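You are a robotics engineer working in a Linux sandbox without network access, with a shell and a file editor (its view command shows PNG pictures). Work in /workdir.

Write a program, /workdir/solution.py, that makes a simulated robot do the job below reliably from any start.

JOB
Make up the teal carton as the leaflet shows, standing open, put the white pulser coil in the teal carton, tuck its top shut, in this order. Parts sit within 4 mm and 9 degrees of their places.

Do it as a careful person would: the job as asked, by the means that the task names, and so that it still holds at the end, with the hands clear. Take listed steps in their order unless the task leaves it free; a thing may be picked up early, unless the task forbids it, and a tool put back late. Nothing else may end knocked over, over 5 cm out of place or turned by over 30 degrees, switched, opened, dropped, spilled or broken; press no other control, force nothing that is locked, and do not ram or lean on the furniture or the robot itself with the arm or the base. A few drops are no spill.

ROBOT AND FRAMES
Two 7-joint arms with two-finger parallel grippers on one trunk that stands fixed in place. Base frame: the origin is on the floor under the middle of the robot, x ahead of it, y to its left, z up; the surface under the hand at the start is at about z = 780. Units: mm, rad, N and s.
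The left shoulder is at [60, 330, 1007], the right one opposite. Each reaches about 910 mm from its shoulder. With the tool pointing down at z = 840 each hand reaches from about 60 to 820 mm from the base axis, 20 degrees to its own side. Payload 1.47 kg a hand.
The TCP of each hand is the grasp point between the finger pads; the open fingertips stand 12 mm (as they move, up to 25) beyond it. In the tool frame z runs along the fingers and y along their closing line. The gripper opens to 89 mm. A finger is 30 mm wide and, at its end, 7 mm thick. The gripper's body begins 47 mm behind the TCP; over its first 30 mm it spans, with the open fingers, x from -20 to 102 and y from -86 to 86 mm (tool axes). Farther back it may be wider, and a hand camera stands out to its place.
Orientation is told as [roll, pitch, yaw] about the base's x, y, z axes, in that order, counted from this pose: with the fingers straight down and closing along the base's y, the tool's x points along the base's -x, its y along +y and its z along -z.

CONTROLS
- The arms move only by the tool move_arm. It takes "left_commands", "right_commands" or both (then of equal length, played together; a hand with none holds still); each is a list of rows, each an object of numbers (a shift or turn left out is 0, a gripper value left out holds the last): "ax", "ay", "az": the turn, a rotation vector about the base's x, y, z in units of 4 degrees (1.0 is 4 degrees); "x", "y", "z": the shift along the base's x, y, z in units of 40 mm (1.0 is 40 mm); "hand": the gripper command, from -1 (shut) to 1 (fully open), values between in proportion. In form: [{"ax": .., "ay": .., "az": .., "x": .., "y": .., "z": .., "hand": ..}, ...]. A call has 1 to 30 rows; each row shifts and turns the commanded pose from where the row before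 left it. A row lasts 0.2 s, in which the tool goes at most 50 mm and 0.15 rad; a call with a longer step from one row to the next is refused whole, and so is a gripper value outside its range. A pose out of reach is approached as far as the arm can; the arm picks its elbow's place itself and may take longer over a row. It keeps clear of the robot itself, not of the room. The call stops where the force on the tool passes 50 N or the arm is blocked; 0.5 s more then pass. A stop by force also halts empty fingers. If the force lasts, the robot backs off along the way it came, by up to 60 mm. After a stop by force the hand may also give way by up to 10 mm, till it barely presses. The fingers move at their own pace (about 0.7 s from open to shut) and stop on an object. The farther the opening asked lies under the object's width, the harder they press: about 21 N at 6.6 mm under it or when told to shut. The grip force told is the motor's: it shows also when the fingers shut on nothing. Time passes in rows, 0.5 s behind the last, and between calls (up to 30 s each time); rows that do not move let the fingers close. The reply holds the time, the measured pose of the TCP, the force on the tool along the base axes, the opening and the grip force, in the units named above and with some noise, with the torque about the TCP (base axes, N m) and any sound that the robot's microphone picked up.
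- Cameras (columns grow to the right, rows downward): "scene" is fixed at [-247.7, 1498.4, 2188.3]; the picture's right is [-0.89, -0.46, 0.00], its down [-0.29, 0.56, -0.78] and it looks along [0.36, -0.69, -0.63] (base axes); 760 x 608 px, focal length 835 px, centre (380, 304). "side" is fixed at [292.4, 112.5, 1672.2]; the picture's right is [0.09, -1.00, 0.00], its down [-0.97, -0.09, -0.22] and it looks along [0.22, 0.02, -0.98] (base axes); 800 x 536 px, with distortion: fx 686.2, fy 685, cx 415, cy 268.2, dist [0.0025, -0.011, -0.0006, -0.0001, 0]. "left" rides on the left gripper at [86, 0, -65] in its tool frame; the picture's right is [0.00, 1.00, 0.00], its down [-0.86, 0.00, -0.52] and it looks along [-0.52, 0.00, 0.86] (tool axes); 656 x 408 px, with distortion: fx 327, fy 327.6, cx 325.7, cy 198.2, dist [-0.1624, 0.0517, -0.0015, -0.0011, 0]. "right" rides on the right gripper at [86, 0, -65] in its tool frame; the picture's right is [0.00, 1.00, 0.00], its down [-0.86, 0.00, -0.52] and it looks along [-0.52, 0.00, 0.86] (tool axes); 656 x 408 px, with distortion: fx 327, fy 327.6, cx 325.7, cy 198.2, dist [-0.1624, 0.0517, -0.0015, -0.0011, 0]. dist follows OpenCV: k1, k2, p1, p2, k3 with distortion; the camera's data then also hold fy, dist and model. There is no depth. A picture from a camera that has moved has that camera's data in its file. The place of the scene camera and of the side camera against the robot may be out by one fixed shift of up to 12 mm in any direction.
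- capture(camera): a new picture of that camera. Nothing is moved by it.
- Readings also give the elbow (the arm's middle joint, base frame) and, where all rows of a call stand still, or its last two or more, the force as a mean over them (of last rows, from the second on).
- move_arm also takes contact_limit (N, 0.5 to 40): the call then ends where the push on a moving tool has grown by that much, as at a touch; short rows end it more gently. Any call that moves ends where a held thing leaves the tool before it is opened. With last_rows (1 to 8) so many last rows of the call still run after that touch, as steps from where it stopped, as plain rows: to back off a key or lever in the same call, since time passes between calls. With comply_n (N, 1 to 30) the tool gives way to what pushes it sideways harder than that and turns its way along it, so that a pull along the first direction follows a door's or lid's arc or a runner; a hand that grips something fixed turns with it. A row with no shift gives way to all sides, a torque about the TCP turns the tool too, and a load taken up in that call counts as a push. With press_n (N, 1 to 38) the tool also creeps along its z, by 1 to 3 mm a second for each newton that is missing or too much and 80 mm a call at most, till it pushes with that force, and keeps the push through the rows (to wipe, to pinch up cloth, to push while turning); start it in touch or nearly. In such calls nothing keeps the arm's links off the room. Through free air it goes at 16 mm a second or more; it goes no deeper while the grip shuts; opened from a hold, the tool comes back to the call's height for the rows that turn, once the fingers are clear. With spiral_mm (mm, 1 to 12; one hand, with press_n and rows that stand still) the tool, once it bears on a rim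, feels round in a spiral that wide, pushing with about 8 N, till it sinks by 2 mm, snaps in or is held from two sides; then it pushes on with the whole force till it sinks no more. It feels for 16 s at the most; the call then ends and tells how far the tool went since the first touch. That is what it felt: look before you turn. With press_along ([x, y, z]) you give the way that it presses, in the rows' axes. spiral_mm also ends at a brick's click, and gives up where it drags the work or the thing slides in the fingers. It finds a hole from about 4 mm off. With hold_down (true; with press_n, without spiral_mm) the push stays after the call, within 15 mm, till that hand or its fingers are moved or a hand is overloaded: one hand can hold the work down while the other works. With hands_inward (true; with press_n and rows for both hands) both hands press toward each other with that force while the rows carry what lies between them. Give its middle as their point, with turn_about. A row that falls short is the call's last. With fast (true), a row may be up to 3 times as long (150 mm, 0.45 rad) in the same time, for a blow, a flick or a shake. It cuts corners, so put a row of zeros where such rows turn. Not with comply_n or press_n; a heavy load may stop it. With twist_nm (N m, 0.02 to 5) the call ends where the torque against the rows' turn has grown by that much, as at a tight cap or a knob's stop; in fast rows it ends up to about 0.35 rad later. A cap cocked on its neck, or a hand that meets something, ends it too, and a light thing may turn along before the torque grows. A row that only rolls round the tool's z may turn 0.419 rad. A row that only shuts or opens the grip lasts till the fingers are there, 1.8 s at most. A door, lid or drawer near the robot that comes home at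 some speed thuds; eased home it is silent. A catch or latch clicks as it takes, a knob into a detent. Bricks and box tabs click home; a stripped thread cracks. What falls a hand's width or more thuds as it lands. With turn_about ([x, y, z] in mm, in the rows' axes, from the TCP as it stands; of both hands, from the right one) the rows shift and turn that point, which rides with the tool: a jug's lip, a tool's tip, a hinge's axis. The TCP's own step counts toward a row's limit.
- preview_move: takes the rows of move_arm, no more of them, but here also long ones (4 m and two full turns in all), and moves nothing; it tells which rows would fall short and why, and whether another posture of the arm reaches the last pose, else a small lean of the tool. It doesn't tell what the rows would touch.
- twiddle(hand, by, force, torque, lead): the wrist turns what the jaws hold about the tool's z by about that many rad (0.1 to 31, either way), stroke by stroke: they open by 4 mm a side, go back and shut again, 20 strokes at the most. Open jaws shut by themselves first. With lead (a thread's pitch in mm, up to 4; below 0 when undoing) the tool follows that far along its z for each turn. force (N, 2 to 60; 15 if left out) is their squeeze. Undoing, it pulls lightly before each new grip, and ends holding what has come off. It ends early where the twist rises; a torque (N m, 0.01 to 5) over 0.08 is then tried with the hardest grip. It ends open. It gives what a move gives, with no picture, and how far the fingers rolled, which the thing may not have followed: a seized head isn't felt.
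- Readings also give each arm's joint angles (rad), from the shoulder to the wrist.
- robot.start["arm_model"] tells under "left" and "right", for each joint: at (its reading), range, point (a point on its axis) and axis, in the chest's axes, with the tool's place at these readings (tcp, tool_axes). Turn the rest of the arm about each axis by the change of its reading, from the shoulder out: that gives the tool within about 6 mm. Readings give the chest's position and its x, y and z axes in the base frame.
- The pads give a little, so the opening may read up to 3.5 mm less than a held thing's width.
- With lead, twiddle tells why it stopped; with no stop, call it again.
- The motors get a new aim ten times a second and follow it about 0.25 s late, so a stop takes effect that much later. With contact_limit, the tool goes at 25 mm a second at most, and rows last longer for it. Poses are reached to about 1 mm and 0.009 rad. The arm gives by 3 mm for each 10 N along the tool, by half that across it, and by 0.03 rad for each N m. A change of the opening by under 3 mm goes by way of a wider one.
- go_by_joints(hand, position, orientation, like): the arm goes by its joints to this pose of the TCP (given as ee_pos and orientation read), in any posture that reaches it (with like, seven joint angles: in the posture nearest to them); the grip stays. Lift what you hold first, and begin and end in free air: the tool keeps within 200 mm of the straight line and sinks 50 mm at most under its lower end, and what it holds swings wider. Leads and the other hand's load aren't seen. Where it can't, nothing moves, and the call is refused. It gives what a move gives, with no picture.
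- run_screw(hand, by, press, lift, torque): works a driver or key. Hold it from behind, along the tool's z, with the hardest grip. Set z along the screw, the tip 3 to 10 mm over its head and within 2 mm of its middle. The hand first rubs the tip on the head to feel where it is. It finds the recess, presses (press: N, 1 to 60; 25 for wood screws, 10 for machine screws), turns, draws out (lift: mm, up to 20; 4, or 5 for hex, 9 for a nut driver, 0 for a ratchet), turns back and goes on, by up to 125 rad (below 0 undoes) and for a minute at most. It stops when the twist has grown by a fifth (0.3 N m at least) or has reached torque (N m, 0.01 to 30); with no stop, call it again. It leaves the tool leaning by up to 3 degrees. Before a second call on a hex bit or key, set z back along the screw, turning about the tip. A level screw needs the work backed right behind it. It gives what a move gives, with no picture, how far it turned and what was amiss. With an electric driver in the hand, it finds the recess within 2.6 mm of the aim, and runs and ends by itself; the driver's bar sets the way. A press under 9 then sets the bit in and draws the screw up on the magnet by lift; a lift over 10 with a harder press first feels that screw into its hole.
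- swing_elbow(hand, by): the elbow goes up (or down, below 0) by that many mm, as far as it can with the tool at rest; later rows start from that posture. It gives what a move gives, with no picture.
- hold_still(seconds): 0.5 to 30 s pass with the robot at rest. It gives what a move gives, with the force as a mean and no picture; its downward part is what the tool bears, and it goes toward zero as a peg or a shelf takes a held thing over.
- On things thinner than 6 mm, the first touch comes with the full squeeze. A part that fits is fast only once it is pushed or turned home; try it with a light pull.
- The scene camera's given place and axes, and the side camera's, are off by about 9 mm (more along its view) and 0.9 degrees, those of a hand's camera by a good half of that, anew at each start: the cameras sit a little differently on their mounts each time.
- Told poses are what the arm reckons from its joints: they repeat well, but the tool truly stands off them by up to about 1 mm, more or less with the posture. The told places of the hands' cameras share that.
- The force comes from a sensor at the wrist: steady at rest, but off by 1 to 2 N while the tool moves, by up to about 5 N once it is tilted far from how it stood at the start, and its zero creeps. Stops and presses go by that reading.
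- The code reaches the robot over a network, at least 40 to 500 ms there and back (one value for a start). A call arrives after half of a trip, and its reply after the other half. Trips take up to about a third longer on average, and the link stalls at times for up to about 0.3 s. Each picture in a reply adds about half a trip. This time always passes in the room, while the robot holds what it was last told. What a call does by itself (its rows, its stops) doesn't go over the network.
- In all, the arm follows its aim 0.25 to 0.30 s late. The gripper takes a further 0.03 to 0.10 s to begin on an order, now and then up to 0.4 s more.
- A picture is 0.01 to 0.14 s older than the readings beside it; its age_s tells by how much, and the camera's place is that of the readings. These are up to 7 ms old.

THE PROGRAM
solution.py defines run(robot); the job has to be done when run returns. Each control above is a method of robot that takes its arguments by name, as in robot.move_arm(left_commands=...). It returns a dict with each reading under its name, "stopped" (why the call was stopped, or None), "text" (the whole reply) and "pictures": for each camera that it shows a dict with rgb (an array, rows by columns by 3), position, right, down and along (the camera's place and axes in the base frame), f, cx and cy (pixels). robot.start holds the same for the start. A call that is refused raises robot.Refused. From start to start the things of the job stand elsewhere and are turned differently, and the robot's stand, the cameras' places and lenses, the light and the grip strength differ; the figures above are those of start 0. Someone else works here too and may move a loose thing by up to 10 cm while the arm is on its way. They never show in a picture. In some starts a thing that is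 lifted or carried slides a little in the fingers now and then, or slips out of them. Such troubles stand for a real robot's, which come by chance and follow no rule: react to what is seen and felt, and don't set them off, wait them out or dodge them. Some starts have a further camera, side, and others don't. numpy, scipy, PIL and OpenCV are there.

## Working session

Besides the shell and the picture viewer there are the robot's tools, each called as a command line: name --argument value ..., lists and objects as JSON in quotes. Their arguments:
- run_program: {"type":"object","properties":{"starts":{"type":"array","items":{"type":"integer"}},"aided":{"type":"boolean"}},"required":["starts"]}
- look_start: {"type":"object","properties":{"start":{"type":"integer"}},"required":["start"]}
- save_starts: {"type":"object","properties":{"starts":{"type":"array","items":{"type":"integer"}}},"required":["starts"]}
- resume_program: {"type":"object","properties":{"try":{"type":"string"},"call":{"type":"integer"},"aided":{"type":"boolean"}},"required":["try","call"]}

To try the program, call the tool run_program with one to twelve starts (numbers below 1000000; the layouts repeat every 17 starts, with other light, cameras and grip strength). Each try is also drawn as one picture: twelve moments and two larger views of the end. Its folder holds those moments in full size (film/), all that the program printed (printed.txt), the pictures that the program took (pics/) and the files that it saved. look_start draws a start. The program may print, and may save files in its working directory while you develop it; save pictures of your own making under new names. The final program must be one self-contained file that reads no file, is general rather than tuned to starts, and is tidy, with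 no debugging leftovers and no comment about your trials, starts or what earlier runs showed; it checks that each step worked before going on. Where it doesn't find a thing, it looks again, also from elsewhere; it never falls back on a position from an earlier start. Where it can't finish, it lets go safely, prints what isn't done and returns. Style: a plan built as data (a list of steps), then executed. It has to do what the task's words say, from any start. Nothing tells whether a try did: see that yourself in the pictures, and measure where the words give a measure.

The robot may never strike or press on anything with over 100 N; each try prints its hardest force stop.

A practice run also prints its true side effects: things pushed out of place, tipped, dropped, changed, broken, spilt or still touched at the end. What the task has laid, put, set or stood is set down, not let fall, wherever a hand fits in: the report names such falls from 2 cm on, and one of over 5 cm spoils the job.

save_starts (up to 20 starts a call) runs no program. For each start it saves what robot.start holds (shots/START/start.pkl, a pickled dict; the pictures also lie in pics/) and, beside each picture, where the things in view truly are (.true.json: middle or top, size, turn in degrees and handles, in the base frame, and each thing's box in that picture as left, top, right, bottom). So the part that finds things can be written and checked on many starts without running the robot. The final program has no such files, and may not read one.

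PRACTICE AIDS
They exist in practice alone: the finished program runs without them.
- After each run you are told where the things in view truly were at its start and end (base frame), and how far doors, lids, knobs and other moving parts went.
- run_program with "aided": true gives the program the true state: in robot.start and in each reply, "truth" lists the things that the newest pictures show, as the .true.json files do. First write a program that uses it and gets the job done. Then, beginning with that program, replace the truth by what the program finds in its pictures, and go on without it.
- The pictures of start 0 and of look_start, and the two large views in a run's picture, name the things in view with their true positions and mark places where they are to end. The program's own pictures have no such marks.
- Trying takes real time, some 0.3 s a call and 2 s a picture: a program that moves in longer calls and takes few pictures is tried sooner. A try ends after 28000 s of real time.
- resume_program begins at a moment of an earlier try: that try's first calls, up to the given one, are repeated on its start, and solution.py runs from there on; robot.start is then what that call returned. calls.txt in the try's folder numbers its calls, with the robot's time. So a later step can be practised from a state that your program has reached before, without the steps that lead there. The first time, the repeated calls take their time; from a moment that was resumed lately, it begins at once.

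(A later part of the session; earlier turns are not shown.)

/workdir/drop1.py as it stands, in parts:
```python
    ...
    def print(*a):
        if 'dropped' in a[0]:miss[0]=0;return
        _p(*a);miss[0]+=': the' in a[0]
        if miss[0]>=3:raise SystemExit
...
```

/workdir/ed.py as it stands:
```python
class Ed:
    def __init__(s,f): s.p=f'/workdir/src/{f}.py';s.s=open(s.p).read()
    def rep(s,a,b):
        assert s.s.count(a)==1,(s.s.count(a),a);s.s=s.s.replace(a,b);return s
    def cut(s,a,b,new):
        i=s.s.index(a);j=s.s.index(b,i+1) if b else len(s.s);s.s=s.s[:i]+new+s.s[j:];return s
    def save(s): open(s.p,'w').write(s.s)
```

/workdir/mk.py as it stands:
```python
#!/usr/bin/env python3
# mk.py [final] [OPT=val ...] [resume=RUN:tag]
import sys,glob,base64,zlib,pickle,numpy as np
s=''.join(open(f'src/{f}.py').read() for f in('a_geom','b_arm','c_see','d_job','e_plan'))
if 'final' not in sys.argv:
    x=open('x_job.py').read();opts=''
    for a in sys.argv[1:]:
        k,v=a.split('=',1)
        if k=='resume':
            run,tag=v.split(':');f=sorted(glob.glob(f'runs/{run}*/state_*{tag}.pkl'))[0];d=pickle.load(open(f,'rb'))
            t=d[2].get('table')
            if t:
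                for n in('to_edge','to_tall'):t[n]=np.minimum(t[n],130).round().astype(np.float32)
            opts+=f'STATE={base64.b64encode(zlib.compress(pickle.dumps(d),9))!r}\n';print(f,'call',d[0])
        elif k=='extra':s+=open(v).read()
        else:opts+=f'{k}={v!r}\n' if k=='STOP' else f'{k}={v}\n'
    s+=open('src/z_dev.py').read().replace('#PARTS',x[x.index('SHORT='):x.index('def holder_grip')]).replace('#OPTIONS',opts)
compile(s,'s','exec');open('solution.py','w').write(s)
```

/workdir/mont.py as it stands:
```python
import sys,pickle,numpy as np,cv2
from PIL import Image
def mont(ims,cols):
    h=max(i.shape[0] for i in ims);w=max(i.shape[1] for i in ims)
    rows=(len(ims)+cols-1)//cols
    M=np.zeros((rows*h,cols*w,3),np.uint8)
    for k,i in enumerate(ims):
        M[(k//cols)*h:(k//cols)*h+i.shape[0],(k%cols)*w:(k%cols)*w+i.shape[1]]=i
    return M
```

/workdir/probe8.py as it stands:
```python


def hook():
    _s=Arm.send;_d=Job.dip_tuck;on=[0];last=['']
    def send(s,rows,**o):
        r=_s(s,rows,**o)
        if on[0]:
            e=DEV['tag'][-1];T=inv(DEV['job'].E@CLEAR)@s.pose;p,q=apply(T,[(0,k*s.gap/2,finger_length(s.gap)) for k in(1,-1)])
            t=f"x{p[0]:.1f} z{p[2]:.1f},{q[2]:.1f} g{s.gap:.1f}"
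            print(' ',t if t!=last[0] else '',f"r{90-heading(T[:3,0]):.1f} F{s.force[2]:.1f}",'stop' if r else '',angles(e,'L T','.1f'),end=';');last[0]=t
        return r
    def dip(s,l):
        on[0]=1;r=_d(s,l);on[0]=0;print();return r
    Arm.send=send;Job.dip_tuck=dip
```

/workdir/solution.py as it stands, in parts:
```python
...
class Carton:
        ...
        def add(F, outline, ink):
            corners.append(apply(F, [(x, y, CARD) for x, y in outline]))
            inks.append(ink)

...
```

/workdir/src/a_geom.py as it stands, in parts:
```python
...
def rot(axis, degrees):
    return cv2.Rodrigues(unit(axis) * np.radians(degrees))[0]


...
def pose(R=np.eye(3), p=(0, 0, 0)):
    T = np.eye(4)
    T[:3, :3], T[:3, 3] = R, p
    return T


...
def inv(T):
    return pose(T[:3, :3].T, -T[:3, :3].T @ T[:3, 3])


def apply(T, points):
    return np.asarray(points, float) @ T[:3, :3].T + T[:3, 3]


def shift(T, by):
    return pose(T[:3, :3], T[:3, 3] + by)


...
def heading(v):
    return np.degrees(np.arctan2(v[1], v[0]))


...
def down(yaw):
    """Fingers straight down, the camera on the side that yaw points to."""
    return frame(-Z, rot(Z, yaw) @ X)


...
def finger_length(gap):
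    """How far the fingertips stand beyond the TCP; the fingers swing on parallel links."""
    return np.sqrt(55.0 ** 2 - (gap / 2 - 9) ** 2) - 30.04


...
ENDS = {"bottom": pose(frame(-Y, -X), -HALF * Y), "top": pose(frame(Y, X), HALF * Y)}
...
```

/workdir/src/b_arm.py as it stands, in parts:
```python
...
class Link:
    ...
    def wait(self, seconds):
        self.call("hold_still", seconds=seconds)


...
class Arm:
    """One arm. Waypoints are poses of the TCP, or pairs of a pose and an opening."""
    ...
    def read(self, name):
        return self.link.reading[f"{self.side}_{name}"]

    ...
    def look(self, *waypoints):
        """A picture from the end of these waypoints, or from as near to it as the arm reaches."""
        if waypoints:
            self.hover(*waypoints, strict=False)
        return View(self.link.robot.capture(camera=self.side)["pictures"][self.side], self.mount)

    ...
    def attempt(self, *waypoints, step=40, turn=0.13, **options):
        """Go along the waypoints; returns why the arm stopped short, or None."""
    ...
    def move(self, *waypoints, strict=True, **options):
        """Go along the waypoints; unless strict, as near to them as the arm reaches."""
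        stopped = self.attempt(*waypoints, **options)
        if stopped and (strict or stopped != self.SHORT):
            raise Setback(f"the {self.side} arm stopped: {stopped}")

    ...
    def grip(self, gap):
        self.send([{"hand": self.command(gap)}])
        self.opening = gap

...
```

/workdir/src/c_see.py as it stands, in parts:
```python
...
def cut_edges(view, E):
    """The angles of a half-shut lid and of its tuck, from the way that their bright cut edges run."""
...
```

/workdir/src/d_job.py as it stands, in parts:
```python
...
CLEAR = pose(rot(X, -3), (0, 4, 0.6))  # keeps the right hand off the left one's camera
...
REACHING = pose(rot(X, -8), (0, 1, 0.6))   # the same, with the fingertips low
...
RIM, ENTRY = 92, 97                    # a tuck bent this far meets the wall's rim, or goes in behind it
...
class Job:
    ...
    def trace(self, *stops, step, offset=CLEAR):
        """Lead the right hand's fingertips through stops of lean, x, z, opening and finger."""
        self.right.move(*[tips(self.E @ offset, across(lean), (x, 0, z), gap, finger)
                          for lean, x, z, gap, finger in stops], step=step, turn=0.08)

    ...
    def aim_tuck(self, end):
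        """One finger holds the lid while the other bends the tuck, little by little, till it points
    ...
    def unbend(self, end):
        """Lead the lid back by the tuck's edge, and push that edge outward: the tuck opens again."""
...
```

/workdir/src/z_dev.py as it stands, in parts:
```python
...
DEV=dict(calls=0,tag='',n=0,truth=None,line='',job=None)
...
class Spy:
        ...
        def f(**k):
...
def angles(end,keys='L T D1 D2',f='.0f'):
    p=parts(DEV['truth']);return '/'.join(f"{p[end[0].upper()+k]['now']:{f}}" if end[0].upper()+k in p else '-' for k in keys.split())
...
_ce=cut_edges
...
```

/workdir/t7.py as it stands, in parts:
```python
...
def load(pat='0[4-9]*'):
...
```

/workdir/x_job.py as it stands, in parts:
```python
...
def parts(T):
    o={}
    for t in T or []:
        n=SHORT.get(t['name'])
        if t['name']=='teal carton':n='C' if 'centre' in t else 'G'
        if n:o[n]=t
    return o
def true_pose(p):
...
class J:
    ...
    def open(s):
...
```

```bash
cd /workdir && cat > /tmp/e.py <<'EOF'
from ed import Ed
Ed('d_job').rep('arm.grip(arm.opening - np.clip((RIM - tuck) / 6, 0.5, 2))','arm.move(shift(arm.aim, -self.E[:3, 0] * np.clip((RIM - tuck) / 7, 0.35, 1.5)), step=0.5)'
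).rep('''        free, clear = arm.force @ up, shift(arm.aim, 0.7 * out)
        arm.attempt(clear, shift(clear, (81 - lid) * (0.09 * out - 0.42 * up)), step=0.5, contact_limit=1.5)
''','''        free, clear = arm.force @ up, shift(arm.aim, 0.5 * out)
        way = self.E[:3, :3] @ (rot(Y, 81) - rot(Y, lid)) @ Z * 21.5
        arm.attempt(clear, shift(clear, way), step=0.5, contact_limit=1.5)
''').save()
EOF
PYTHONPATH=. python3 /tmp/e.py && ./mk.py resume=095_start57:tuckb extra=probe8.py STOP=tuckb
```

```text
runs/095_start57/state_0079_tuckb.pkl call 79
```

resume_program --try "095_start57" --call 79 --aided true

```text
start 57: the program ran to its end; ended at 192 s after 24 calls; force stops 0; side effects: teal carton is still touched; teal carton  back is still touched; picture: runs/102_start57/film.png
truly, at the start (base frame, mm): white pulser coil middle [583.0, 18.0, 790.0], turned 40.0 degrees; teal carton top [516.0, 143.0, 819.0], turned 150.0 degrees; back box flap middle [565.0, -194.0, 915.0], turned to -18.0 degrees (shut 90.0, open -18.0); left box flap middle [456.0, -280.0, 912.0], turned to -18.0 degrees (shut 90.0, open -18.0); sealed carton middle [495.0, -233.0, 850.0], turned 0.0 degrees; top tuck middle [524.0, 245.0, 802.0], turned to 0.0 degrees (shut 90.0, open 0.0); sealed carton middle [542.0, -233.0, 850.0], turned 0.0 degrees; top lid middle [510.0, 221.0, 802.0], turned to 0.0 degrees (shut 90.0, open 0.0); sealed carton middle [495.0, -280.0, 850.0], turned 0.0 degrees; carton panel middle [488.0, 183.0, 802.0], turned to 6.0 degrees (shut 0.0, open 90.0); top far-side dust flap middle [541.0, 189.0, 800.0], turned to 0.0 degrees (shut 90.0, open 0.0); sealed carton middle [588.0, -233.0, 850.0], turned 0.0 degrees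; side panel middle [488.0, 183.0, 799.0], turned to 6.0 degrees (shut 0.0, open 90.0); sealed carton middle [542.0, -280.0, 850.0], turned 0.0 degrees; carton panel middle [526.0, 161.0, 800.0], turned to 6.0 degrees (shut 0.0, open 90.0); bottom label-side dust flap middle [471.0, 155.0, 799.0], turned to -0.0 degrees (shut 90.0, open 0.0)
truly, at the end (base frame, mm): teal carton middle [541.0, 4.0, 946.0], turned -67.0 degrees; white pulser coil middle [583.0, 18.0, 790.0], turned 40.0 degrees; teal carton top [520.0, -5.0, 966.0], turned -67.0 degrees; carton panel middle [511.0, 16.0, 946.0], turned to 90.4 degrees (shut 0.0, open 90.0); bottom far-side dust flap middle [517.0, 6.0, 970.0], turned to 79.4 degrees (shut 90.0, open 0.0); carton panel middle [499.0, -13.0, 946.0], turned to 90.4 degrees (shut 0.0, open 90.0); top far-side dust flap middle [510.0, 17.0, 914.0], turned to 0.0 degrees (shut 90.0, open 0.0); bottom label-side dust flap middle [524.0, -15.0, 969.0], turned to 83.3 degrees (shut 90.0, open 0.0); side panel middle [529.0, -25.0, 945.0], turned to 90.4 degrees (shut 0.0, open 90.0); bottom lid middle [528.0, -2.0, 985.0], turned to 41.0 degrees (shut 90.0, open 0.0); top label-side dust flap middle [530.0, -24.0, 913.0], turned to -0.0 degrees (shut 90.0, open 0.0); top lid middle [499.0, -12.0, 901.0], turned to 0.2 degrees (shut 90.0, open 0.0); bottom tuck middle [510.0, -10.0, 996.0], turned to 95.3 degrees (shut 90.0, open 0.0); top tuck middle [499.0, -11.0, 874.0], turned to 0.0 degrees (shut 90.0, open 0.0); back box flap middle [565.0, -194.0, 915.0], turned to -18.0 degrees (shut 90.0, open -18.0); blank rest middle [510.0, 170.0, 789.0], turned -120.0 degrees
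truly, parts that move: back box flap turns from 90 (shut) to -18 (open) degrees: -18 at the start, -18 to -18 on the way, -18 at the end; left box flap turns from 90 (shut) to -18 (open) degrees: -18 at the start, -18 to -18 on the way, -18 at the end; top tuck turns from 90 (shut) to 0 (open) degrees: 0 at the start, 0 to 0 on the way, 0 at the end; top lid turns from 90 (shut) to 0 (open) degrees: 0 at the start, 0 to 0.2 on the way, 0.2 at the end; carton panel turns from 0 (shut) to 90 (open) degrees: 6 at the start, 6 to 6 on the way, 6 at the end; top far-side dust flap turns from 90 (shut) to 0 (open) degrees: 0 at the start, 0 to 0 on the way, 0 at the end; side panel turns from 0 (shut) to 90 (open) degrees: 6 at the start, 6 to 90.4 on the way, 90.4 at the end; carton panel turns from 0 (shut) to 90 (open) degrees: 6 at the start, 6 to 6 on the way, 6 at the end
  x25.5 z3.3,5.1 g24.8 r-0.3 F0.5 stop 72.9/95.1;  x25.4 z3.3,5.1 g24.8 r0.2 F0.3  72.9/95.1;
79 tuckb: lid-29(-29) [64/61/85/82 76(77) 84(88) 95(95) 72.9/95.1] lid42(41)
calls 103 t 192
```

```bash
cd /workdir && cat > t53.py <<'EOF'
# t53.py RUN [from call]: fingertips in the true end frame during the tuck
from vt import *
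r=sorted(glob.glob(f'runs/{sys.argv[1]}*'))[0]
L=pickle.load(open(r+'/log.pkl','rb'))
ds={int(f.split('/')[-1][2:6]):f for f in glob.glob(r+'/d_*.pkl')}
E=None
for n,tag,c,k,o in L:
    if not tag.startswith('tuck'):continue
    e=tag[-1].upper()
    if n in ds:
        p=parts(pickle.load(open(ds[n],'rb'))['truth']);E=true_pose(p)@ENDS['top' if e=='T' else 'bottom']
        if n>=int(sys.argv[2]):print('   ',[round(p[e+x]['now'],1) for x in 'LT' if e+x in p])
    elif c=='move_arm' and n>=int(sys.argv[2]):
        rows=k.get('right_commands',[{}]);g=o['right_finger_gap']
        T=inv(E)@pose(Rotation.from_euler('xyz',o['right_orientation']).as_matrix()@down(180),o['right_ee_pos'])
        P=apply(T,[(0,s*g/2,finger_length(g)) for s in(1,-1)])
        by=E[:3,:3].T@np.array([[x.get(a,0)*40 for a in 'xyz'] for x in rows]).sum(0)
        print(n,len(rows),'by',by.round(1),'gap',g,'f+',P[0,::2].round(1),'f-',P[1,::2].round(1),'F',(E[:3,:3].T@o['right_contact_force']).round(1),(o['stopped'] or '')[:40])
EOF
python3 t53.py 102 89
```

```text
89 9 by [13.7  5.4  3. ] gap 34.0 f+ [33.7 10.4] f- [-0.2 12. ] F [ 0.3  0.5 -0.3] 
    [64.5, 61.0]
91 3 by [-5.1  0.1  0.7] gap 24.4 f+ [23.3 11.2] f- [-1.  12.7] F [ 0.2  0.4 -0.4] 
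    [63.4, 76.9]
93 3 by [-1.5  0.  -0. ] gap 24.8 f+ [22.1 11.2] f- [-2.7 12.7] F [ 0.2  0.2 -0.2] 
    [60.2, 87.9]
95 3 by [-1.1  0.  -0. ] gap 24.4 f+ [20.2 11.2] f- [-4.1 12.8] F [ 0.1  0.6 -0.3] 
    [58.0, 95.1]
97 19 by [ 3.4  0.  -7.7] gap 24.8 f+ [24.7  5.6] f- [-0.1  7.1] F [-0.3  0.   0.5] stopped in row 17 (right hand): the forc
98 1 by [0. 0. 0.] gap 24.8 f+ [24.5  5.5] f- [-0.3  7.2] F [-0.3  0.1  0.3] 
99 4 by [ 4.6 -0.5 -3.3] gap 25.2 f+ [28.7  5.7] f- [3.5 5.7] F [-3.   0.6  3.3] 
100 4 by [ 0.6  2.7 59.1] gap 24.4 f+ [30.7 62.6] f- [ 6.3 62.5] F [-0.   0.2 -0.2] 
    [42.6, 95.3]
102 3 by [-18.9  13.2  18.8] gap 24.4 f+ [11.5 83.1] f- [-12.9  83. ] F [ 0.1 -0.  -0.7] 
    [41.2, 95.3]
```

```bash
cd /workdir && python3 - <<'EOF'
import pickle
L=pickle.load(open('runs/095_start57/log.pkl','rb'))
k=0
for n,tag,c,a,o in L:
    if c=='hold_still' and k<1:
        k+=1;print(o.keys());print(o['text'][:1200])
for n,tag,c,a,o in L:
    if c=='hold_still':print(n,tag,a,o['right_contact_force'],[ (x,o[x]) for x in o if 'mean' in x])
EOF
```

```text
dict_keys(['stopped', 'text', 'clock', 'left_ee_pos', 'left_orientation', 'left_contact_force', 'left_mean force', 'left_moment', 'left_finger_gap', 'left_grip_force', 'left_joint angles', 'left_elbow', 'right_ee_pos', 'right_orientation', 'right_contact_force', 'right_mean force', 'right_moment', 'right_finger_gap', 'right_grip_force', 'right_joint angles', 'right_elbow', 'chest position', 'chest axes', 'dev'])
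clock: 73.2
left_ee_pos: [521.2, 163.4, 848.3]
left_orientation: [0.382, -0.002, -2.089]
left_contact_force: [0.2, -0.4, 0.1]
left_mean force: [0.22, -0.5, -0.17]
left_moment: [0.06, 0.04, 0.02]
left_finger_gap: 37.6
left_grip_force: 0.1
left_joint angles: [0.08, 0.089, 0.269, 2.473, 0.208, 0.211, 1.201]
left_elbow: [135.0, 310.0, 1294.0]
right_ee_pos: [400.5, -299.5, 1100.0]
right_orientation: [0.0, -0.002, 3.14]
right_contact_force: [0.0, 0.2, -0.3]
right_mean force: [-0.04, 0.14, -0.27]
right_moment: [-0.02, 0.0, 0.0]
right_finger_gap: 88.8
right_grip_force: 0.1
right_joint angles: [0.061, -0.452, 0.021, 2.093, 0.009, 1.503, 0.082]
right_elbow: [-21.0, -333.8, 1293.0]
chest position: [0.0, 0.2, 1007.0]
chest axes: [[1.0, 0.0, 0.0], [0.0, 1.0, 0.0], [0.0, 0.0, 1.0]]
38 open_blank {'seconds': 1} [0.0, 0.2, -0.3] [('left_mean force', [0.22, -0.5, -0.17]), ('right_mean force', [-0.04, 0.14, -0.27])]
40 open_blank {'seconds': 1} [-0.1, -0.1, -0.1] [('left_mean force', [0.08, -0.39, 0.04]), ('right_mean force', [-0.07, -0.12, -0.17])]
78 pinch_flaps {'seconds': 2} [0.2, -0.4, 0.1] [('left_mean force', [1.81, -0.45, -1.45]), ('right_mean force', [0.23, -0.25, -0.02])]
129 lay_back {'seconds': 2} [0.1, -0.2, 0.0] [('left_mean force', [1.13, -1.44, -0.95]), ('right_mean force', [0.08, -0.15, -0.01])]
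135 widen {'seconds': 1} [0.3, -0.2, -0.3] [('left_mean force', [1.32, -1.01, -0.22]), ('right_mean force', [0.22, -0.14, -0.35])]
177 push_flaps {'seconds': 1} [0.4, -0.4, -0.3] [('left_mean force', [1.28, -1.18, -0.01]), ('right_mean force', [0.35, -0.4, -0.33])]
181 push_flaps {'seconds': 2} [0.2, -0.2, -0.2] [('left_mean force', [1.21, -1.13, -0.15]), ('right_mean force', [0.11, -0.29, -0.32])]
```

```bash
cd /workdir && cat > /tmp/e.py <<'EOF'
from ed import Ed
Ed('b_arm').rep('''    @property
    def force(self):
        return np.array(self.read("contact_force"))
''','''    def feel(self):
        """The force on the tool at rest."""
        self.link.wait(0.6)
        return np.array(self.read("mean force"))
''').save()
Ed('d_job').cut('        arm, (out, _, up) = self.right','    def unbend(self, end):','''        arm, (out, _, up) = self.right, self.E[:3, :3].T
        start, free = shift(arm.aim, 0.8 * out), arm.feel()
        for depth in np.arange(0, 0.42 * (80 - lid), 0.5):
            for roll in np.arange(0, 14, 0.4):
                arm.move(shift(start, -depth * up) @ pose(rot(Z, roll)), turn=0.03)
                if (arm.feel() - free) @ up < 0.5:
                    break
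            else:
                return False
        return True

''').save()
EOF
PYTHONPATH=. python3 /tmp/e.py && grep -n "\.force" src/*.py; cat > probe8.py <<'EOF'


def hook():
    _f=Arm.feel;_d=Job.dip_tuck;last=['']
    def feel(s):
        F=_f(s);DEV['truth']=s.link.reading.get('truth') or DEV['truth']
        e=DEV['tag'][-1];T=inv(DEV['job'].E@CLEAR)@s.pose;p,q=apply(T,[(0,k*s.gap/2,finger_length(s.gap)) for k in(1,-1)])
        r=90-heading(T[:3,0])
        print(' ',f"r{r:.1f}" if r>.6 else f"x{p[0]:.1f} z{p[2]:.1f}",f"F{F[2]:.1f}",angles(e,'L T','.1f'),end=';')
        return F
    def dip(s,l):
        r=_d(s,l);print();return r
    Arm.feel=feel;Job.dip_tuck=dip
EOF
./mk.py resume=095_start57:tuckb extra=probe8.py STOP=tuckb
```

```text
runs/095_start57/state_0079_tuckb.pkl call 79
```

resume_program --try "095_start57" --call 79 --aided true

```text
start 57: the program ran to its end; ended at 262 s after 81 calls; force stops 0; side effects: teal carton is still touched; teal carton  back is still touched; picture: runs/103_start57/film.png
truly, at the start (base frame, mm): white pulser coil middle [583.0, 18.0, 790.0], turned 40.0 degrees; teal carton top [516.0, 143.0, 819.0], turned 150.0 degrees; back box flap middle [565.0, -194.0, 915.0], turned to -18.0 degrees (shut 90.0, open -18.0); left box flap middle [456.0, -280.0, 912.0], turned to -18.0 degrees (shut 90.0, open -18.0); sealed carton middle [495.0, -233.0, 850.0], turned 0.0 degrees; top tuck middle [524.0, 245.0, 802.0], turned to 0.0 degrees (shut 90.0, open 0.0); sealed carton middle [542.0, -233.0, 850.0], turned 0.0 degrees; top lid middle [510.0, 221.0, 802.0], turned to 0.0 degrees (shut 90.0, open 0.0); sealed carton middle [495.0, -280.0, 850.0], turned 0.0 degrees;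 carton panel middle [488.0, 183.0, 802.0], turned to 6.0 degrees (shut 0.0, open 90.0); top far-side dust flap middle [541.0, 189.0, 800.0], turned to 0.0 degrees (shut 90.0, open 0.0); sealed carton middle [588.0, -233.0, 850.0], turned 0.0 degrees; side panel middle [488.0, 183.0, 799.0], turned to 6.0 degrees (shut 0.0, open 90.0); sealed carton middle [542.0, -280.0, 850.0], turned 0.0 degrees; carton panel middle [526.0, 161.0, 800.0], turned to 6.0 degrees (shut 0.0, open 90.0); bottom label-side dust flap middle [471.0, 155.0, 799.0], turned to -0.0 degrees (shut 90.0, open 0.0)
truly, at the end (base frame, mm): teal carton middle [541.0, 5.0, 947.0], turned -67.0 degrees; white pulser coil middle [583.0, 18.0, 790.0], turned 40.0 degrees; teal carton top [521.0, -4.0, 967.0], turned -67.0 degrees; carton panel middle [512.0, 17.0, 947.0], turned to 90.5 degrees (shut 0.0, open 90.0); bottom far-side dust flap middle [518.0, 6.0, 969.0], turned to 89.3 degrees (shut 90.0, open 0.0); carton panel middle [500.0, -12.0, 947.0], turned to 90.4 degrees (shut 0.0, open 90.0); bottom lid middle [521.0, -4.0, 970.0], turned to 90.0 degrees (shut 90.0, open 0.0); bottom tuck middle [503.0, -12.0, 963.0], turned to 102.5 degrees (shut 90.0, open 0.0); top far-side dust flap middle [511.0, 17.0, 915.0], turned to 0.0 degrees (shut 90.0, open 0.0); bottom label-side dust flap middle [524.0, -15.0, 968.0], turned to 90.8 degrees (shut 90.0, open 0.0); side panel middle [529.0, -24.0, 946.0], turned to 90.5 degrees (shut 0.0, open 90.0); top label-side dust flap middle [530.0, -23.0, 914.0], turned to -0.0 degrees (shut 90.0, open 0.0); top lid middle [500.0, -11.0, 902.0], turned to 0.2 degrees (shut 90.0, open 0.0); top tuck middle [500.0, -11.0, 875.0], turned to 0.1 degrees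 (shut 90.0, open 0.0); back box flap middle [565.0, -194.0, 915.0], turned to -18.0 degrees (shut 90.0, open -18.0); blank rest middle [510.0, 170.0, 789.0], turned -120.0 degrees
truly, parts that move: back box flap turns from 90 (shut) to -18 (open) degrees: -18 at the start, -18 to -18 on the way, -18 at the end; left box flap turns from 90 (shut) to -18 (open) degrees: -18 at the start, -18 to -18 on the way, -18 at the end; top tuck turns from 90 (shut) to 0 (open) degrees: 0 at the start, 0 to 0.1 on the way, 0.1 at the end; top lid turns from 90 (shut) to 0 (open) degrees: 0 at the start, 0 to 0.2 on the way, 0.2 at the end; carton panel turns from 0 (shut) to 90 (open) degrees: 6 at the start, 6 to 6 on the way, 6 at the end; top far-side dust flap turns from 90 (shut) to 0 (open) degrees: 0 at the start, 0 to 0 on the way, 0 at the end; side panel turns from 0 (shut) to 90 (open) degrees: 6 at the start, 6 to 90.5 on the way, 90.5 at the end; carton panel turns from 0 (shut) to 90 (open) degrees: 6 at the start, 6 to 6 on the way, 6 at the end
  x21.9 z8.3 F-0.2 59.1/92.8;  x21.9 z8.3 F-0.2 59.1/92.8;  x21.9 z8.3 F-0.2 59.1/92.8;  x21.9 z7.3 F-0.1 61.6/93.4;  x21.9 z7.2 F-0.1 61.6/93.4;  x21.9 z6.4 F-0.1 64.1/93.7;  x21.9 z6.4 F-0.1 64.1/93.7;  x21.8 z5.4 F-0.2 66.8/94.1;  x21.8 z5.4 F-0.2 66.8/94.1;  x21.8 z4.6 F-0.3 69.6/94.1;  x21.8 z4.6 F-0.3 69.7/94.1;  x21.7 z3.3 F-0.2 72.6/94.1;  x21.7 z3.3 F-0.2 72.6/94.1;  x21.7 z2.9 F0.8 72.9/94.1;  x21.7 z3.1 F0.4 72.9/94.1;  r0.7 F1.3 72.9/94.2;  r1.0 F0.6 72.9/94.9;  r1.6 F0.8 72.9/95.4;  r2.1 F1.8 72.9/95.4;  r2.1 F1.8 72.9/95.5;  r2.5 F0.7 72.8/95.7;  r3.0 F1.7 72.8/97.0;  r3.4 F-0.1 77.2/102.5;  x22.1 z2.3 F-0.2 76.7/102.5;  x22.3 z1.4 F-0.3 80.0/102.5;  x22.3 z1.4 F-0.4 80.1/102.5;  x22.3 z0.2 F-0.3 90.0/102.5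;
79 tuckb: lid-29(-29) [63/60/85/81 82(84) 84(84) 92(93) 92(93) 92(93) 92(93) 90.0/102.5] lid90(90) > 90.0/102.5/89.3/90.8
calls 160 t 261
```

```bash
cd /workdir && python3 - <<'EOF'
from vt import *
r='runs/103_start57'
L=pickle.load(open(r+'/log.pkl','rb'))
p=parts(pickle.load(open(sorted(glob.glob(r+'/d_*.pkl'))[3],'rb'))['truth']);E=true_pose(p)@ENDS['bottom']
for n,tag,c,k,o in L:
    if c=='hold_still' and n>124:
        g=o['right_finger_gap']
        T=inv(E)@pose(Rotation.from_euler('xyz',o['right_orientation']).as_matrix()@down(180),o['right_ee_pos'])
        l=E[:3,:3].T@(np.array(o['left_ee_pos'])-E[:3,3])
        print(n,np.round(T[:3,3],2).tolist(),g,o['right_joint angles'],(E[:3,:3].T@o['right_mean force']).round(2).tolist(),l.round(2).tolist())
EOF
```

```text
125 [9.8, 5.82, 31.01] 25.2 [0.367, 0.213, 0.244, 1.707, 0.002, 1.157, 1.78] [0.06, 0.3, -0.15] [-0.37, -17.85, -22.5]
127 [9.8, 5.82, 31.01] 25.2 [0.367, 0.213, 0.244, 1.707, 0.002, 1.157, 1.78] [0.05, 0.24, -0.2] [-0.37, -17.85, -22.5]
129 [9.8, 5.83, 30.61] 25.2 [0.367, 0.213, 0.244, 1.71, 0.002, 1.155, 1.78] [0.07, 0.18, 0.84] [-0.27, -17.89, -22.8]
131 [9.76, 5.73, 30.81] 25.2 [0.368, 0.211, 0.244, 1.71, 0.002, 1.154, 1.789] [-0.03, 0.03, 0.36] [-0.23, -17.8, -22.7]
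133 [9.73, 5.65, 30.4] 25.6 [0.368, 0.211, 0.244, 1.712, 0.0, 1.152, 1.798] [-0.08, -0.18, 1.34] [-0.23, -17.79, -22.9]
135 [9.73, 5.64, 30.7] 25.6 [0.37, 0.209, 0.243, 1.714, 0.0, 1.15, 1.806] [-0.06, -0.21, 0.63] [-0.33, -17.76, -22.7]
137 [10.01, 6.07, 30.61] 25.6 [0.37, 0.208, 0.243, 1.717, 0.0, 1.148, 1.815] [-0.74, 0.14, 0.8] [-0.14, -17.84, -22.7]
139 [9.83, 6.15, 30.41] 25.6 [0.368, 0.211, 0.241, 1.712, 0.005, 1.154, 1.82] [-0.5, -0.02, 1.76] [-0.37, -17.85, -22.8]
141 [9.83, 6.15, 30.41] 25.6 [0.368, 0.211, 0.241, 1.712, 0.005, 1.154, 1.82] [-0.56, -0.07, 1.81] [-0.37, -17.85, -22.8]
143 [9.79, 6.05, 30.71] 25.6 [0.37, 0.209, 0.241, 1.714, 0.003, 1.152, 1.829] [-0.55, -0.18, 0.72] [-0.37, -17.85, -22.5]
145 [9.79, 6.06, 30.41] 25.6 [0.372, 0.209, 0.239, 1.716, 0.003, 1.148, 1.836] [-0.2, -0.01, 1.69] [-0.4, -17.94, -22.8]
147 [10.2, 6.0, 30.01] 25.2 [0.372, 0.208, 0.239, 1.719, 0.003, 1.147, 1.845] [0.06, 0.39, -0.12] [-0.46, -17.81, -22.6]
149 [10.24, 6.1, 29.91] 25.2 [0.367, 0.209, 0.244, 1.716, 0.005, 1.152, 1.782] [-0.2, 0.34, -0.16] [-0.46, -17.81, -22.7]
151 [10.46, 6.13, 29.01] 25.2 [0.367, 0.211, 0.244, 1.717, 0.005, 1.148, 1.782] [-0.13, 0.29, -0.25] [-0.46, -17.81, -22.6]
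153 [10.46, 6.13, 29.01] 25.2 [0.367, 0.211, 0.244, 1.717, 0.005, 1.148, 1.782] [-0.06, 0.3, -0.38] [-0.46, -17.81, -22.6]
155 [10.46, 6.15, 27.82] 25.2 [0.367, 0.211, 0.244, 1.719, 0.005, 1.147, 1.782] [-0.08, 0.34, -0.32] [-0.46, -17.81, -22.6]
```

```bash
cd /workdir && cat > /tmp/e.py <<'EOF'
from ed import Ed
Ed('d_job').cut('        self.trace((4, -1.3, 10.8, 29, -1)','    def unbend(self, end):','''        self.trace((10.5, 0, 12.5, 29, -1), (10.5, 0, 12.5, 25, -1), step=3, offset=REACHING)
        for _ in range(24):
            lid, tuck = cut_edges(arm.look(), self.E)
            if tuck > RIM:
                break
            by = -np.clip((RIM - tuck) / 10, 0.35, 1.5), 0, np.clip((lid - 67) / 4, -1, 1)
            arm.move(shift(arm.aim, self.E[:3, :3] @ by), step=0.5)
        return RIM < tuck < RIM + 13

    def dip_tuck(self):
        """Lower the lid gently. While the tuck bears on the wall's rim, roll the hand a little, so that a
        corner of the finger bends it by a hair; tells whether it slipped into the slot."""
        arm, (out, _, up) = self.right, self.E[:3, :3].T
        free, bearing = arm.feel(), False
        arm.move(shift(arm.aim, 0.7 * out))
        for _ in range(36):
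            arm.move(arm.aim @ pose(rot(Z, -0.5)) if bearing else shift(arm.aim, -0.5 * up))
            bearing = (arm.feel() - free) @ up > 0.4
            lid, tuck = cut_edges(arm.look(), self.E)
            if lid > (75.5 if bearing else 77):
                return True
        return False

''').rep('if not self.aim_tuck(end):','if not (self.aim_tuck(end) and self.dip_tuck()):').save()
Ed('c_see').rep('np.arange(48, 80, 0.25)','np.arange(48, 82, 0.25)').save()
EOF
PYTHONPATH=. python3 /tmp/e.py; cat > probe8.py <<'EOF'


def hook():
    global cut_edges
    _f=Arm.feel;_d=Job.dip_tuck;on=[0];_c=cut_edges;F=[0]
    def feel(s):
        r=_f(s);F[0]=r[2];return r
    def ce(v,E):
        if not on[0]:return _c(v,E)
        a=_ce(v,E);s=DEV['job'].right
        e=DEV['tag'][-1];T=inv(DEV['job'].E)@s.pose;p=apply(T,(15,s.gap/2,finger_length(s.gap)))
        print(' ',f"x{p[0]:.1f} z{p[2]:.1f} r{heading(T[:3,0])-90:.0f} F{F[0]:.1f} {a[0]:.1f}/{a[1]:.0f}",angles(e,'L T','.1f'),end=';')
        return a
    def dip(s):
        on[0]=1;r=_d(s);on[0]=0;print();return r
    Arm.feel=feel;Job.dip_tuck=dip;cut_edges=ce
EOF
./mk.py resume=095_start57:tuckb extra=probe8.py STOP=tuckb
```

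```text
runs/095_start57/state_0079_tuckb.pkl call 79
```

resume_program --try "095_start57" --call 79 --aided true

```text
start 57: the program ran to its end; ended at 255 s after 84 calls; force stops 0; side effects: teal carton is still touched; teal carton  back is still touched; picture: runs/104_start57/film.png
truly, at the start (base frame, mm): white pulser coil middle [583.0, 18.0, 790.0], turned 40.0 degrees; teal carton top [516.0, 143.0, 819.0], turned 150.0 degrees; back box flap middle [565.0, -194.0, 915.0], turned to -18.0 degrees (shut 90.0, open -18.0); left box flap middle [456.0, -280.0, 912.0], turned to -18.0 degrees (shut 90.0, open -18.0); sealed carton middle [495.0, -233.0, 850.0], turned 0.0 degrees; top tuck middle [524.0, 245.0, 802.0], turned to 0.0 degrees (shut 90.0, open 0.0); sealed carton middle [542.0, -233.0, 850.0], turned 0.0 degrees; top lid middle [510.0, 221.0, 802.0], turned to 0.0 degrees (shut 90.0, open 0.0); sealed carton middle [495.0, -280.0, 850.0], turned 0.0 degrees; carton panel middle [488.0, 183.0, 802.0], turned to 6.0 degrees (shut 0.0, open 90.0); top far-side dust flap middle [541.0, 189.0, 800.0], turned to 0.0 degrees (shut 90.0, open 0.0); sealed carton middle [588.0, -233.0, 850.0], turned 0.0 degrees; side panel middle [488.0, 183.0, 799.0], turned to 6.0 degrees (shut 0.0, open 90.0); sealed carton middle [542.0, -280.0, 850.0], turned 0.0 degrees; carton panel middle [526.0, 161.0, 800.0], turned to 6.0 degrees (shut 0.0, open 90.0); bottom label-side dust flap middle [471.0, 155.0, 799.0], turned to -0.0 degrees (shut 90.0, open 0.0)
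truly, at the end (base frame, mm): teal carton middle [541.0, 5.0, 947.0], turned -67.0 degrees; white pulser coil middle [583.0, 18.0, 790.0], turned 40.0 degrees; teal carton top [521.0, -4.0, 967.0], turned -67.0 degrees; carton panel middle [512.0, 17.0, 947.0], turned to 90.5 degrees (shut 0.0, open 90.0); bottom far-side dust flap middle [518.0, 6.0, 969.0], turned to 89.3 degrees (shut 90.0, open 0.0); carton panel middle [500.0, -12.0, 947.0], turned to 90.4 degrees (shut 0.0, open 90.0); bottom lid middle [521.0, -5.0, 970.0], turned to 90.0 degrees (shut 90.0, open 0.0); bottom tuck middle [502.0, -12.0, 963.0], turned to 100.4 degrees (shut 90.0, open 0.0); top far-side dust flap middle [511.0, 17.0, 915.0], turned to 0.0 degrees (shut 90.0, open 0.0); bottom label-side dust flap middle [524.0, -15.0, 968.0], turned to 90.9 degrees (shut 90.0, open 0.0); side panel middle [529.0, -25.0, 946.0], turned to 90.5 degrees (shut 0.0, open 90.0); top label-side dust flap middle [530.0, -23.0, 914.0], turned to -0.0 degrees (shut 90.0, open 0.0); top lid middle [500.0, -12.0, 902.0], turned to 0.2 degrees (shut 90.0, open 0.0); top tuck middle [500.0, -11.0, 875.0], turned to 0.1 degrees (shut 90.0, open 0.0); back box flap middle [565.0, -194.0, 915.0], turned to -18.0 degrees (shut 90.0, open -18.0); blank rest middle [510.0, 170.0, 789.0], turned -120.0 degrees
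truly, parts that move: back box flap turns from 90 (shut) to -18 (open) degrees: -18 at the start, -18 to -18 on the way, -18 at the end; left box flap turns from 90 (shut) to -18 (open) degrees: -18 at the start, -18 to -18 on the way, -18 at the end; top tuck turns from 90 (shut) to 0 (open) degrees: 0 at the start, 0 to 0.1 on the way, 0.1 at the end; top lid turns from 90 (shut) to 0 (open) degrees: 0 at the start, 0 to 0.2 on the way, 0.2 at the end; carton panel turns from 0 (shut) to 90 (open) degrees: 6 at the start, 6 to 6 on the way, 6 at the end; top far-side dust flap turns from 90 (shut) to 0 (open) degrees: 0 at the start, 0 to 0 on the way, 0 at the end; side panel turns from 0 (shut) to 90 (open) degrees: 6 at the start, 6 to 90.5 on the way, 90.5 at the end; carton panel turns from 0 (shut) to 90 (open) degrees: 6 at the start, 6 to 6 on the way, 6 at the end
  x22.6 z2.6 r0 F-0.2 69.0/94 66.8/96.3;  x22.6 z2.6 r0 F-0.1 69.0/94 66.7/96.3;  x22.6 z1.8 r0 F-0.1 71.8/95 69.3/96.3;  x22.6 z1.7 r0 F-0.1 71.8/95 69.3/96.3;  x22.5 z0.8 r0 F-0.2 74.5/94 72.0/96.3;  x22.5 z0.8 r0 F-0.2 74.5/94 72.1/96.3;  x22.5 z0.1 r0 F0.6 75.5/94 72.8/96.3;  x22.5 z0.1 r0 F0.7 75.5/94 72.8/96.3;  x22.4 z0.2 r1 F0.1 74.8/96 72.8/96.3;  x22.1 z0.2 r1 F-0.3 74.5/95 72.7/96.3;  x22.1 z-0.4 r1 F0.7 75.5/94 72.8/96.2;  x22.1 z-0.0 r2 F0.2 75.2/94 72.8/96.2;  x22.0 z0.1 r3 F0.1 75.0/94 72.8/96.2;  x22.0 z-0.3 r3 F1.1 75.5/94 72.8/96.4;  x22.0 z-0.1 r3 F0.6 74.8/94 72.8/96.4;  x21.9 z-0.5 r4 F1.4 75.2/94 72.8/96.4;  x21.8 z-0.2 r4 F0.7 75.0/94 72.8/96.5;  x21.7 z-0.3 r5 F0.8 75.0/95 72.8/96.9;  x21.5 z-0.3 r5 F-0.2 75.5/96 73.4/99.3;  x21.6 z-1.7 r5 F0.1 79.5/98 77.6/100.4;
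79 tuckb: lid-29(-29) [63/61/85/84 62(69) 63(70) 95(96) 64.4/96.3] lid90(90) > 90.0/100.4/89.3/90.9
calls 163 t 254
```

```bash
cd /workdir && rm -rf src_wip && cp -r src src_fine && cp src_096/*.py src/; grep -H -o "in K.*" runs/0[6-9]*/printed.txt | sed 's/runs\///; s/\/printed.txt:in K//' | cut -c1-110
```

```text
060_start0 [ -0.7 -11.5  -0.7] 1.0 0 seen [ 0.8 -0.7] -84/60/0/-36
060_start2 [  0.1 -11.5   0.5] 8.0 0 seen [ 0.1 -0.6] -63/68/0/-40
065_start18 [ -0.3 -11.5  -2.4] -4.0 0 seen [-0.2 -2.8] -79/54/0/-38
065_start20 [-1.  23.5  7.5] -1.0 50 seen [-0.4  2.4] -56/57/4/100
065_start21 [ -0.1 -11.5   1.6] 3.0 0 seen [0.9 1.7] -66/83/6/-34
065_start22 [  0.3 -11.5  -1.6] -6.0 0 seen [-0.5 -0.9] -63/61/0/-38
065_start24 [ -0.3 -11.5  -0.1] 1.0 0 seen [-1.6 -2. ] -65/62/0/-35
065_start25 [  0.8 -11.5  -0.2] 0.0 0 seen [0.5 0.3] -57/69/0/-37
065_start26 [  0.1 -11.5   1. ] 3.0 0 seen [0.4 1. ] -63/55/0/-37
075_start27 [ -1.6 -11.5  -0.1] -5.0 0 seen [-1.  0.] -62/65/12/-34
075_start28 [ -0.6 -11.5  -1.2] -0.0 0 seen [ 0.  -1.7] -60/59/0/-35
075_start30 [ -3.8 -11.5  -1.4] -6.0 0 seen [-4.5 -0.7] -61/66/0/-41
075_start31 [ -0.4 -11.5  -1.8] -4.0 0 seen [-0.1 -1.7] -60/52/0/-36
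075_start32 [ -1.2 -11.5  -1.1] -0.0 0 seen [-1.7 -0.9] -63/57/0/-39
075_start33 [ -0.4 -11.5  -1.3] 0.0 0 seen [ 0.3 -1.7] -61/68/0/-38
075_start35 [  0.6 -11.5  -1.4] 3.0 0 seen [ 0.6 -2.3] -83/63/0/-39
075_start38 [ -0.7 -11.5  -0.8] 0.0 0 seen [-0.1 -0.6] -62/61/0/-36
079_start41 [ -0.7 -11.5  -0.6] 2.0 0 seen [-0.5 -0.4] -60/58/0/-35
095_start53 [ -0.9 -11.5   0.3] -6.0 0 seen [-1.3 -0.4] -60/64/0/-36
095_start54 [  0.1 -11.5  -1. ] 1.0 0 seen [ 0.5 -1.2] -62/68/0/-36
095_start55 [ -1.7 -11.5   0.2] 3.0 0 seen [-1.8  0.2] -62/66/0/-38
095_start56 [ -1.4 -11.5  -2.3] 0.0 0 seen [-0.1 -2.2] -60/53/15/-36
095_start57 [ -1.  -11.5  -2. ] 3.0 0 seen [-1.2 -2.7] -65/67/0/-34
096_start52 [ -0.2 -11.5  -1. ] 3.0 0 seen [-0.  -1.2] -63/73/13/-36
```

```bash
cd /workdir && ./mk.py final && awk 'length>116{print FILENAME": "FNR": "length}' src/[a-e]_*.py; python3 - <<'EOF'
import ast,re
s=open('/workdir/solution.py').read()
t=ast.parse(s)
names=set()
for n in ast.walk(t):
    if isinstance(n,(ast.FunctionDef,ast.ClassDef)):names.add(n.name)
    if isinstance(n,ast.Name) and isinstance(n.ctx,ast.Store):names.add(n.id)
    if isinstance(n,ast.Attribute) and isinstance(n.ctx,ast.Store):names.add(n.attr)
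    if isinstance(n,ast.alias):names.add(n.asname or n.name)
print([n for n in names if len(re.findall(r'\b'+n+r'\b',s))<2])
for f in ast.walk(t):
    if isinstance(f,ast.FunctionDef):
        st={n.id for n in ast.walk(f) if isinstance(n,ast.Name) and isinstance(n.ctx,ast.Store)}|{a.arg for a in f.args.args}
        ld={n.id for n in ast.walk(f) if isinstance(n,ast.Name) and isinstance(n.ctx,ast.Load)}
        u=st-ld-{'_','self'}
        if u:print(f.name,u)
EOF
grep -n "truth\|start [0-9]\|trial\b" solution.py | head; python3 -m pyflakes solution.py 2>&1 | head -5
```

```text
src/c_see.py: 281: 117
src/c_see.py: 301: 121
src/c_see.py: 335: 121
src/d_job.py: 599: 121
src/d_job.py: 666: 121
['force']
513:    def model(trial):
515:            calibrate[:] = trial[11:]
516:        return carton.changed(trial)
518:    def misses(trial):
519:        corners = model(trial).panels()[0]
635:    def evidence(trial):
636:        outline = Outline(view, trial)
639:        return (outline.contrast(outline.pixels(trial.panels()[0]), 2.5) - 0.35) * len(outline.panel)
python3.13: No module named pyflakes
```

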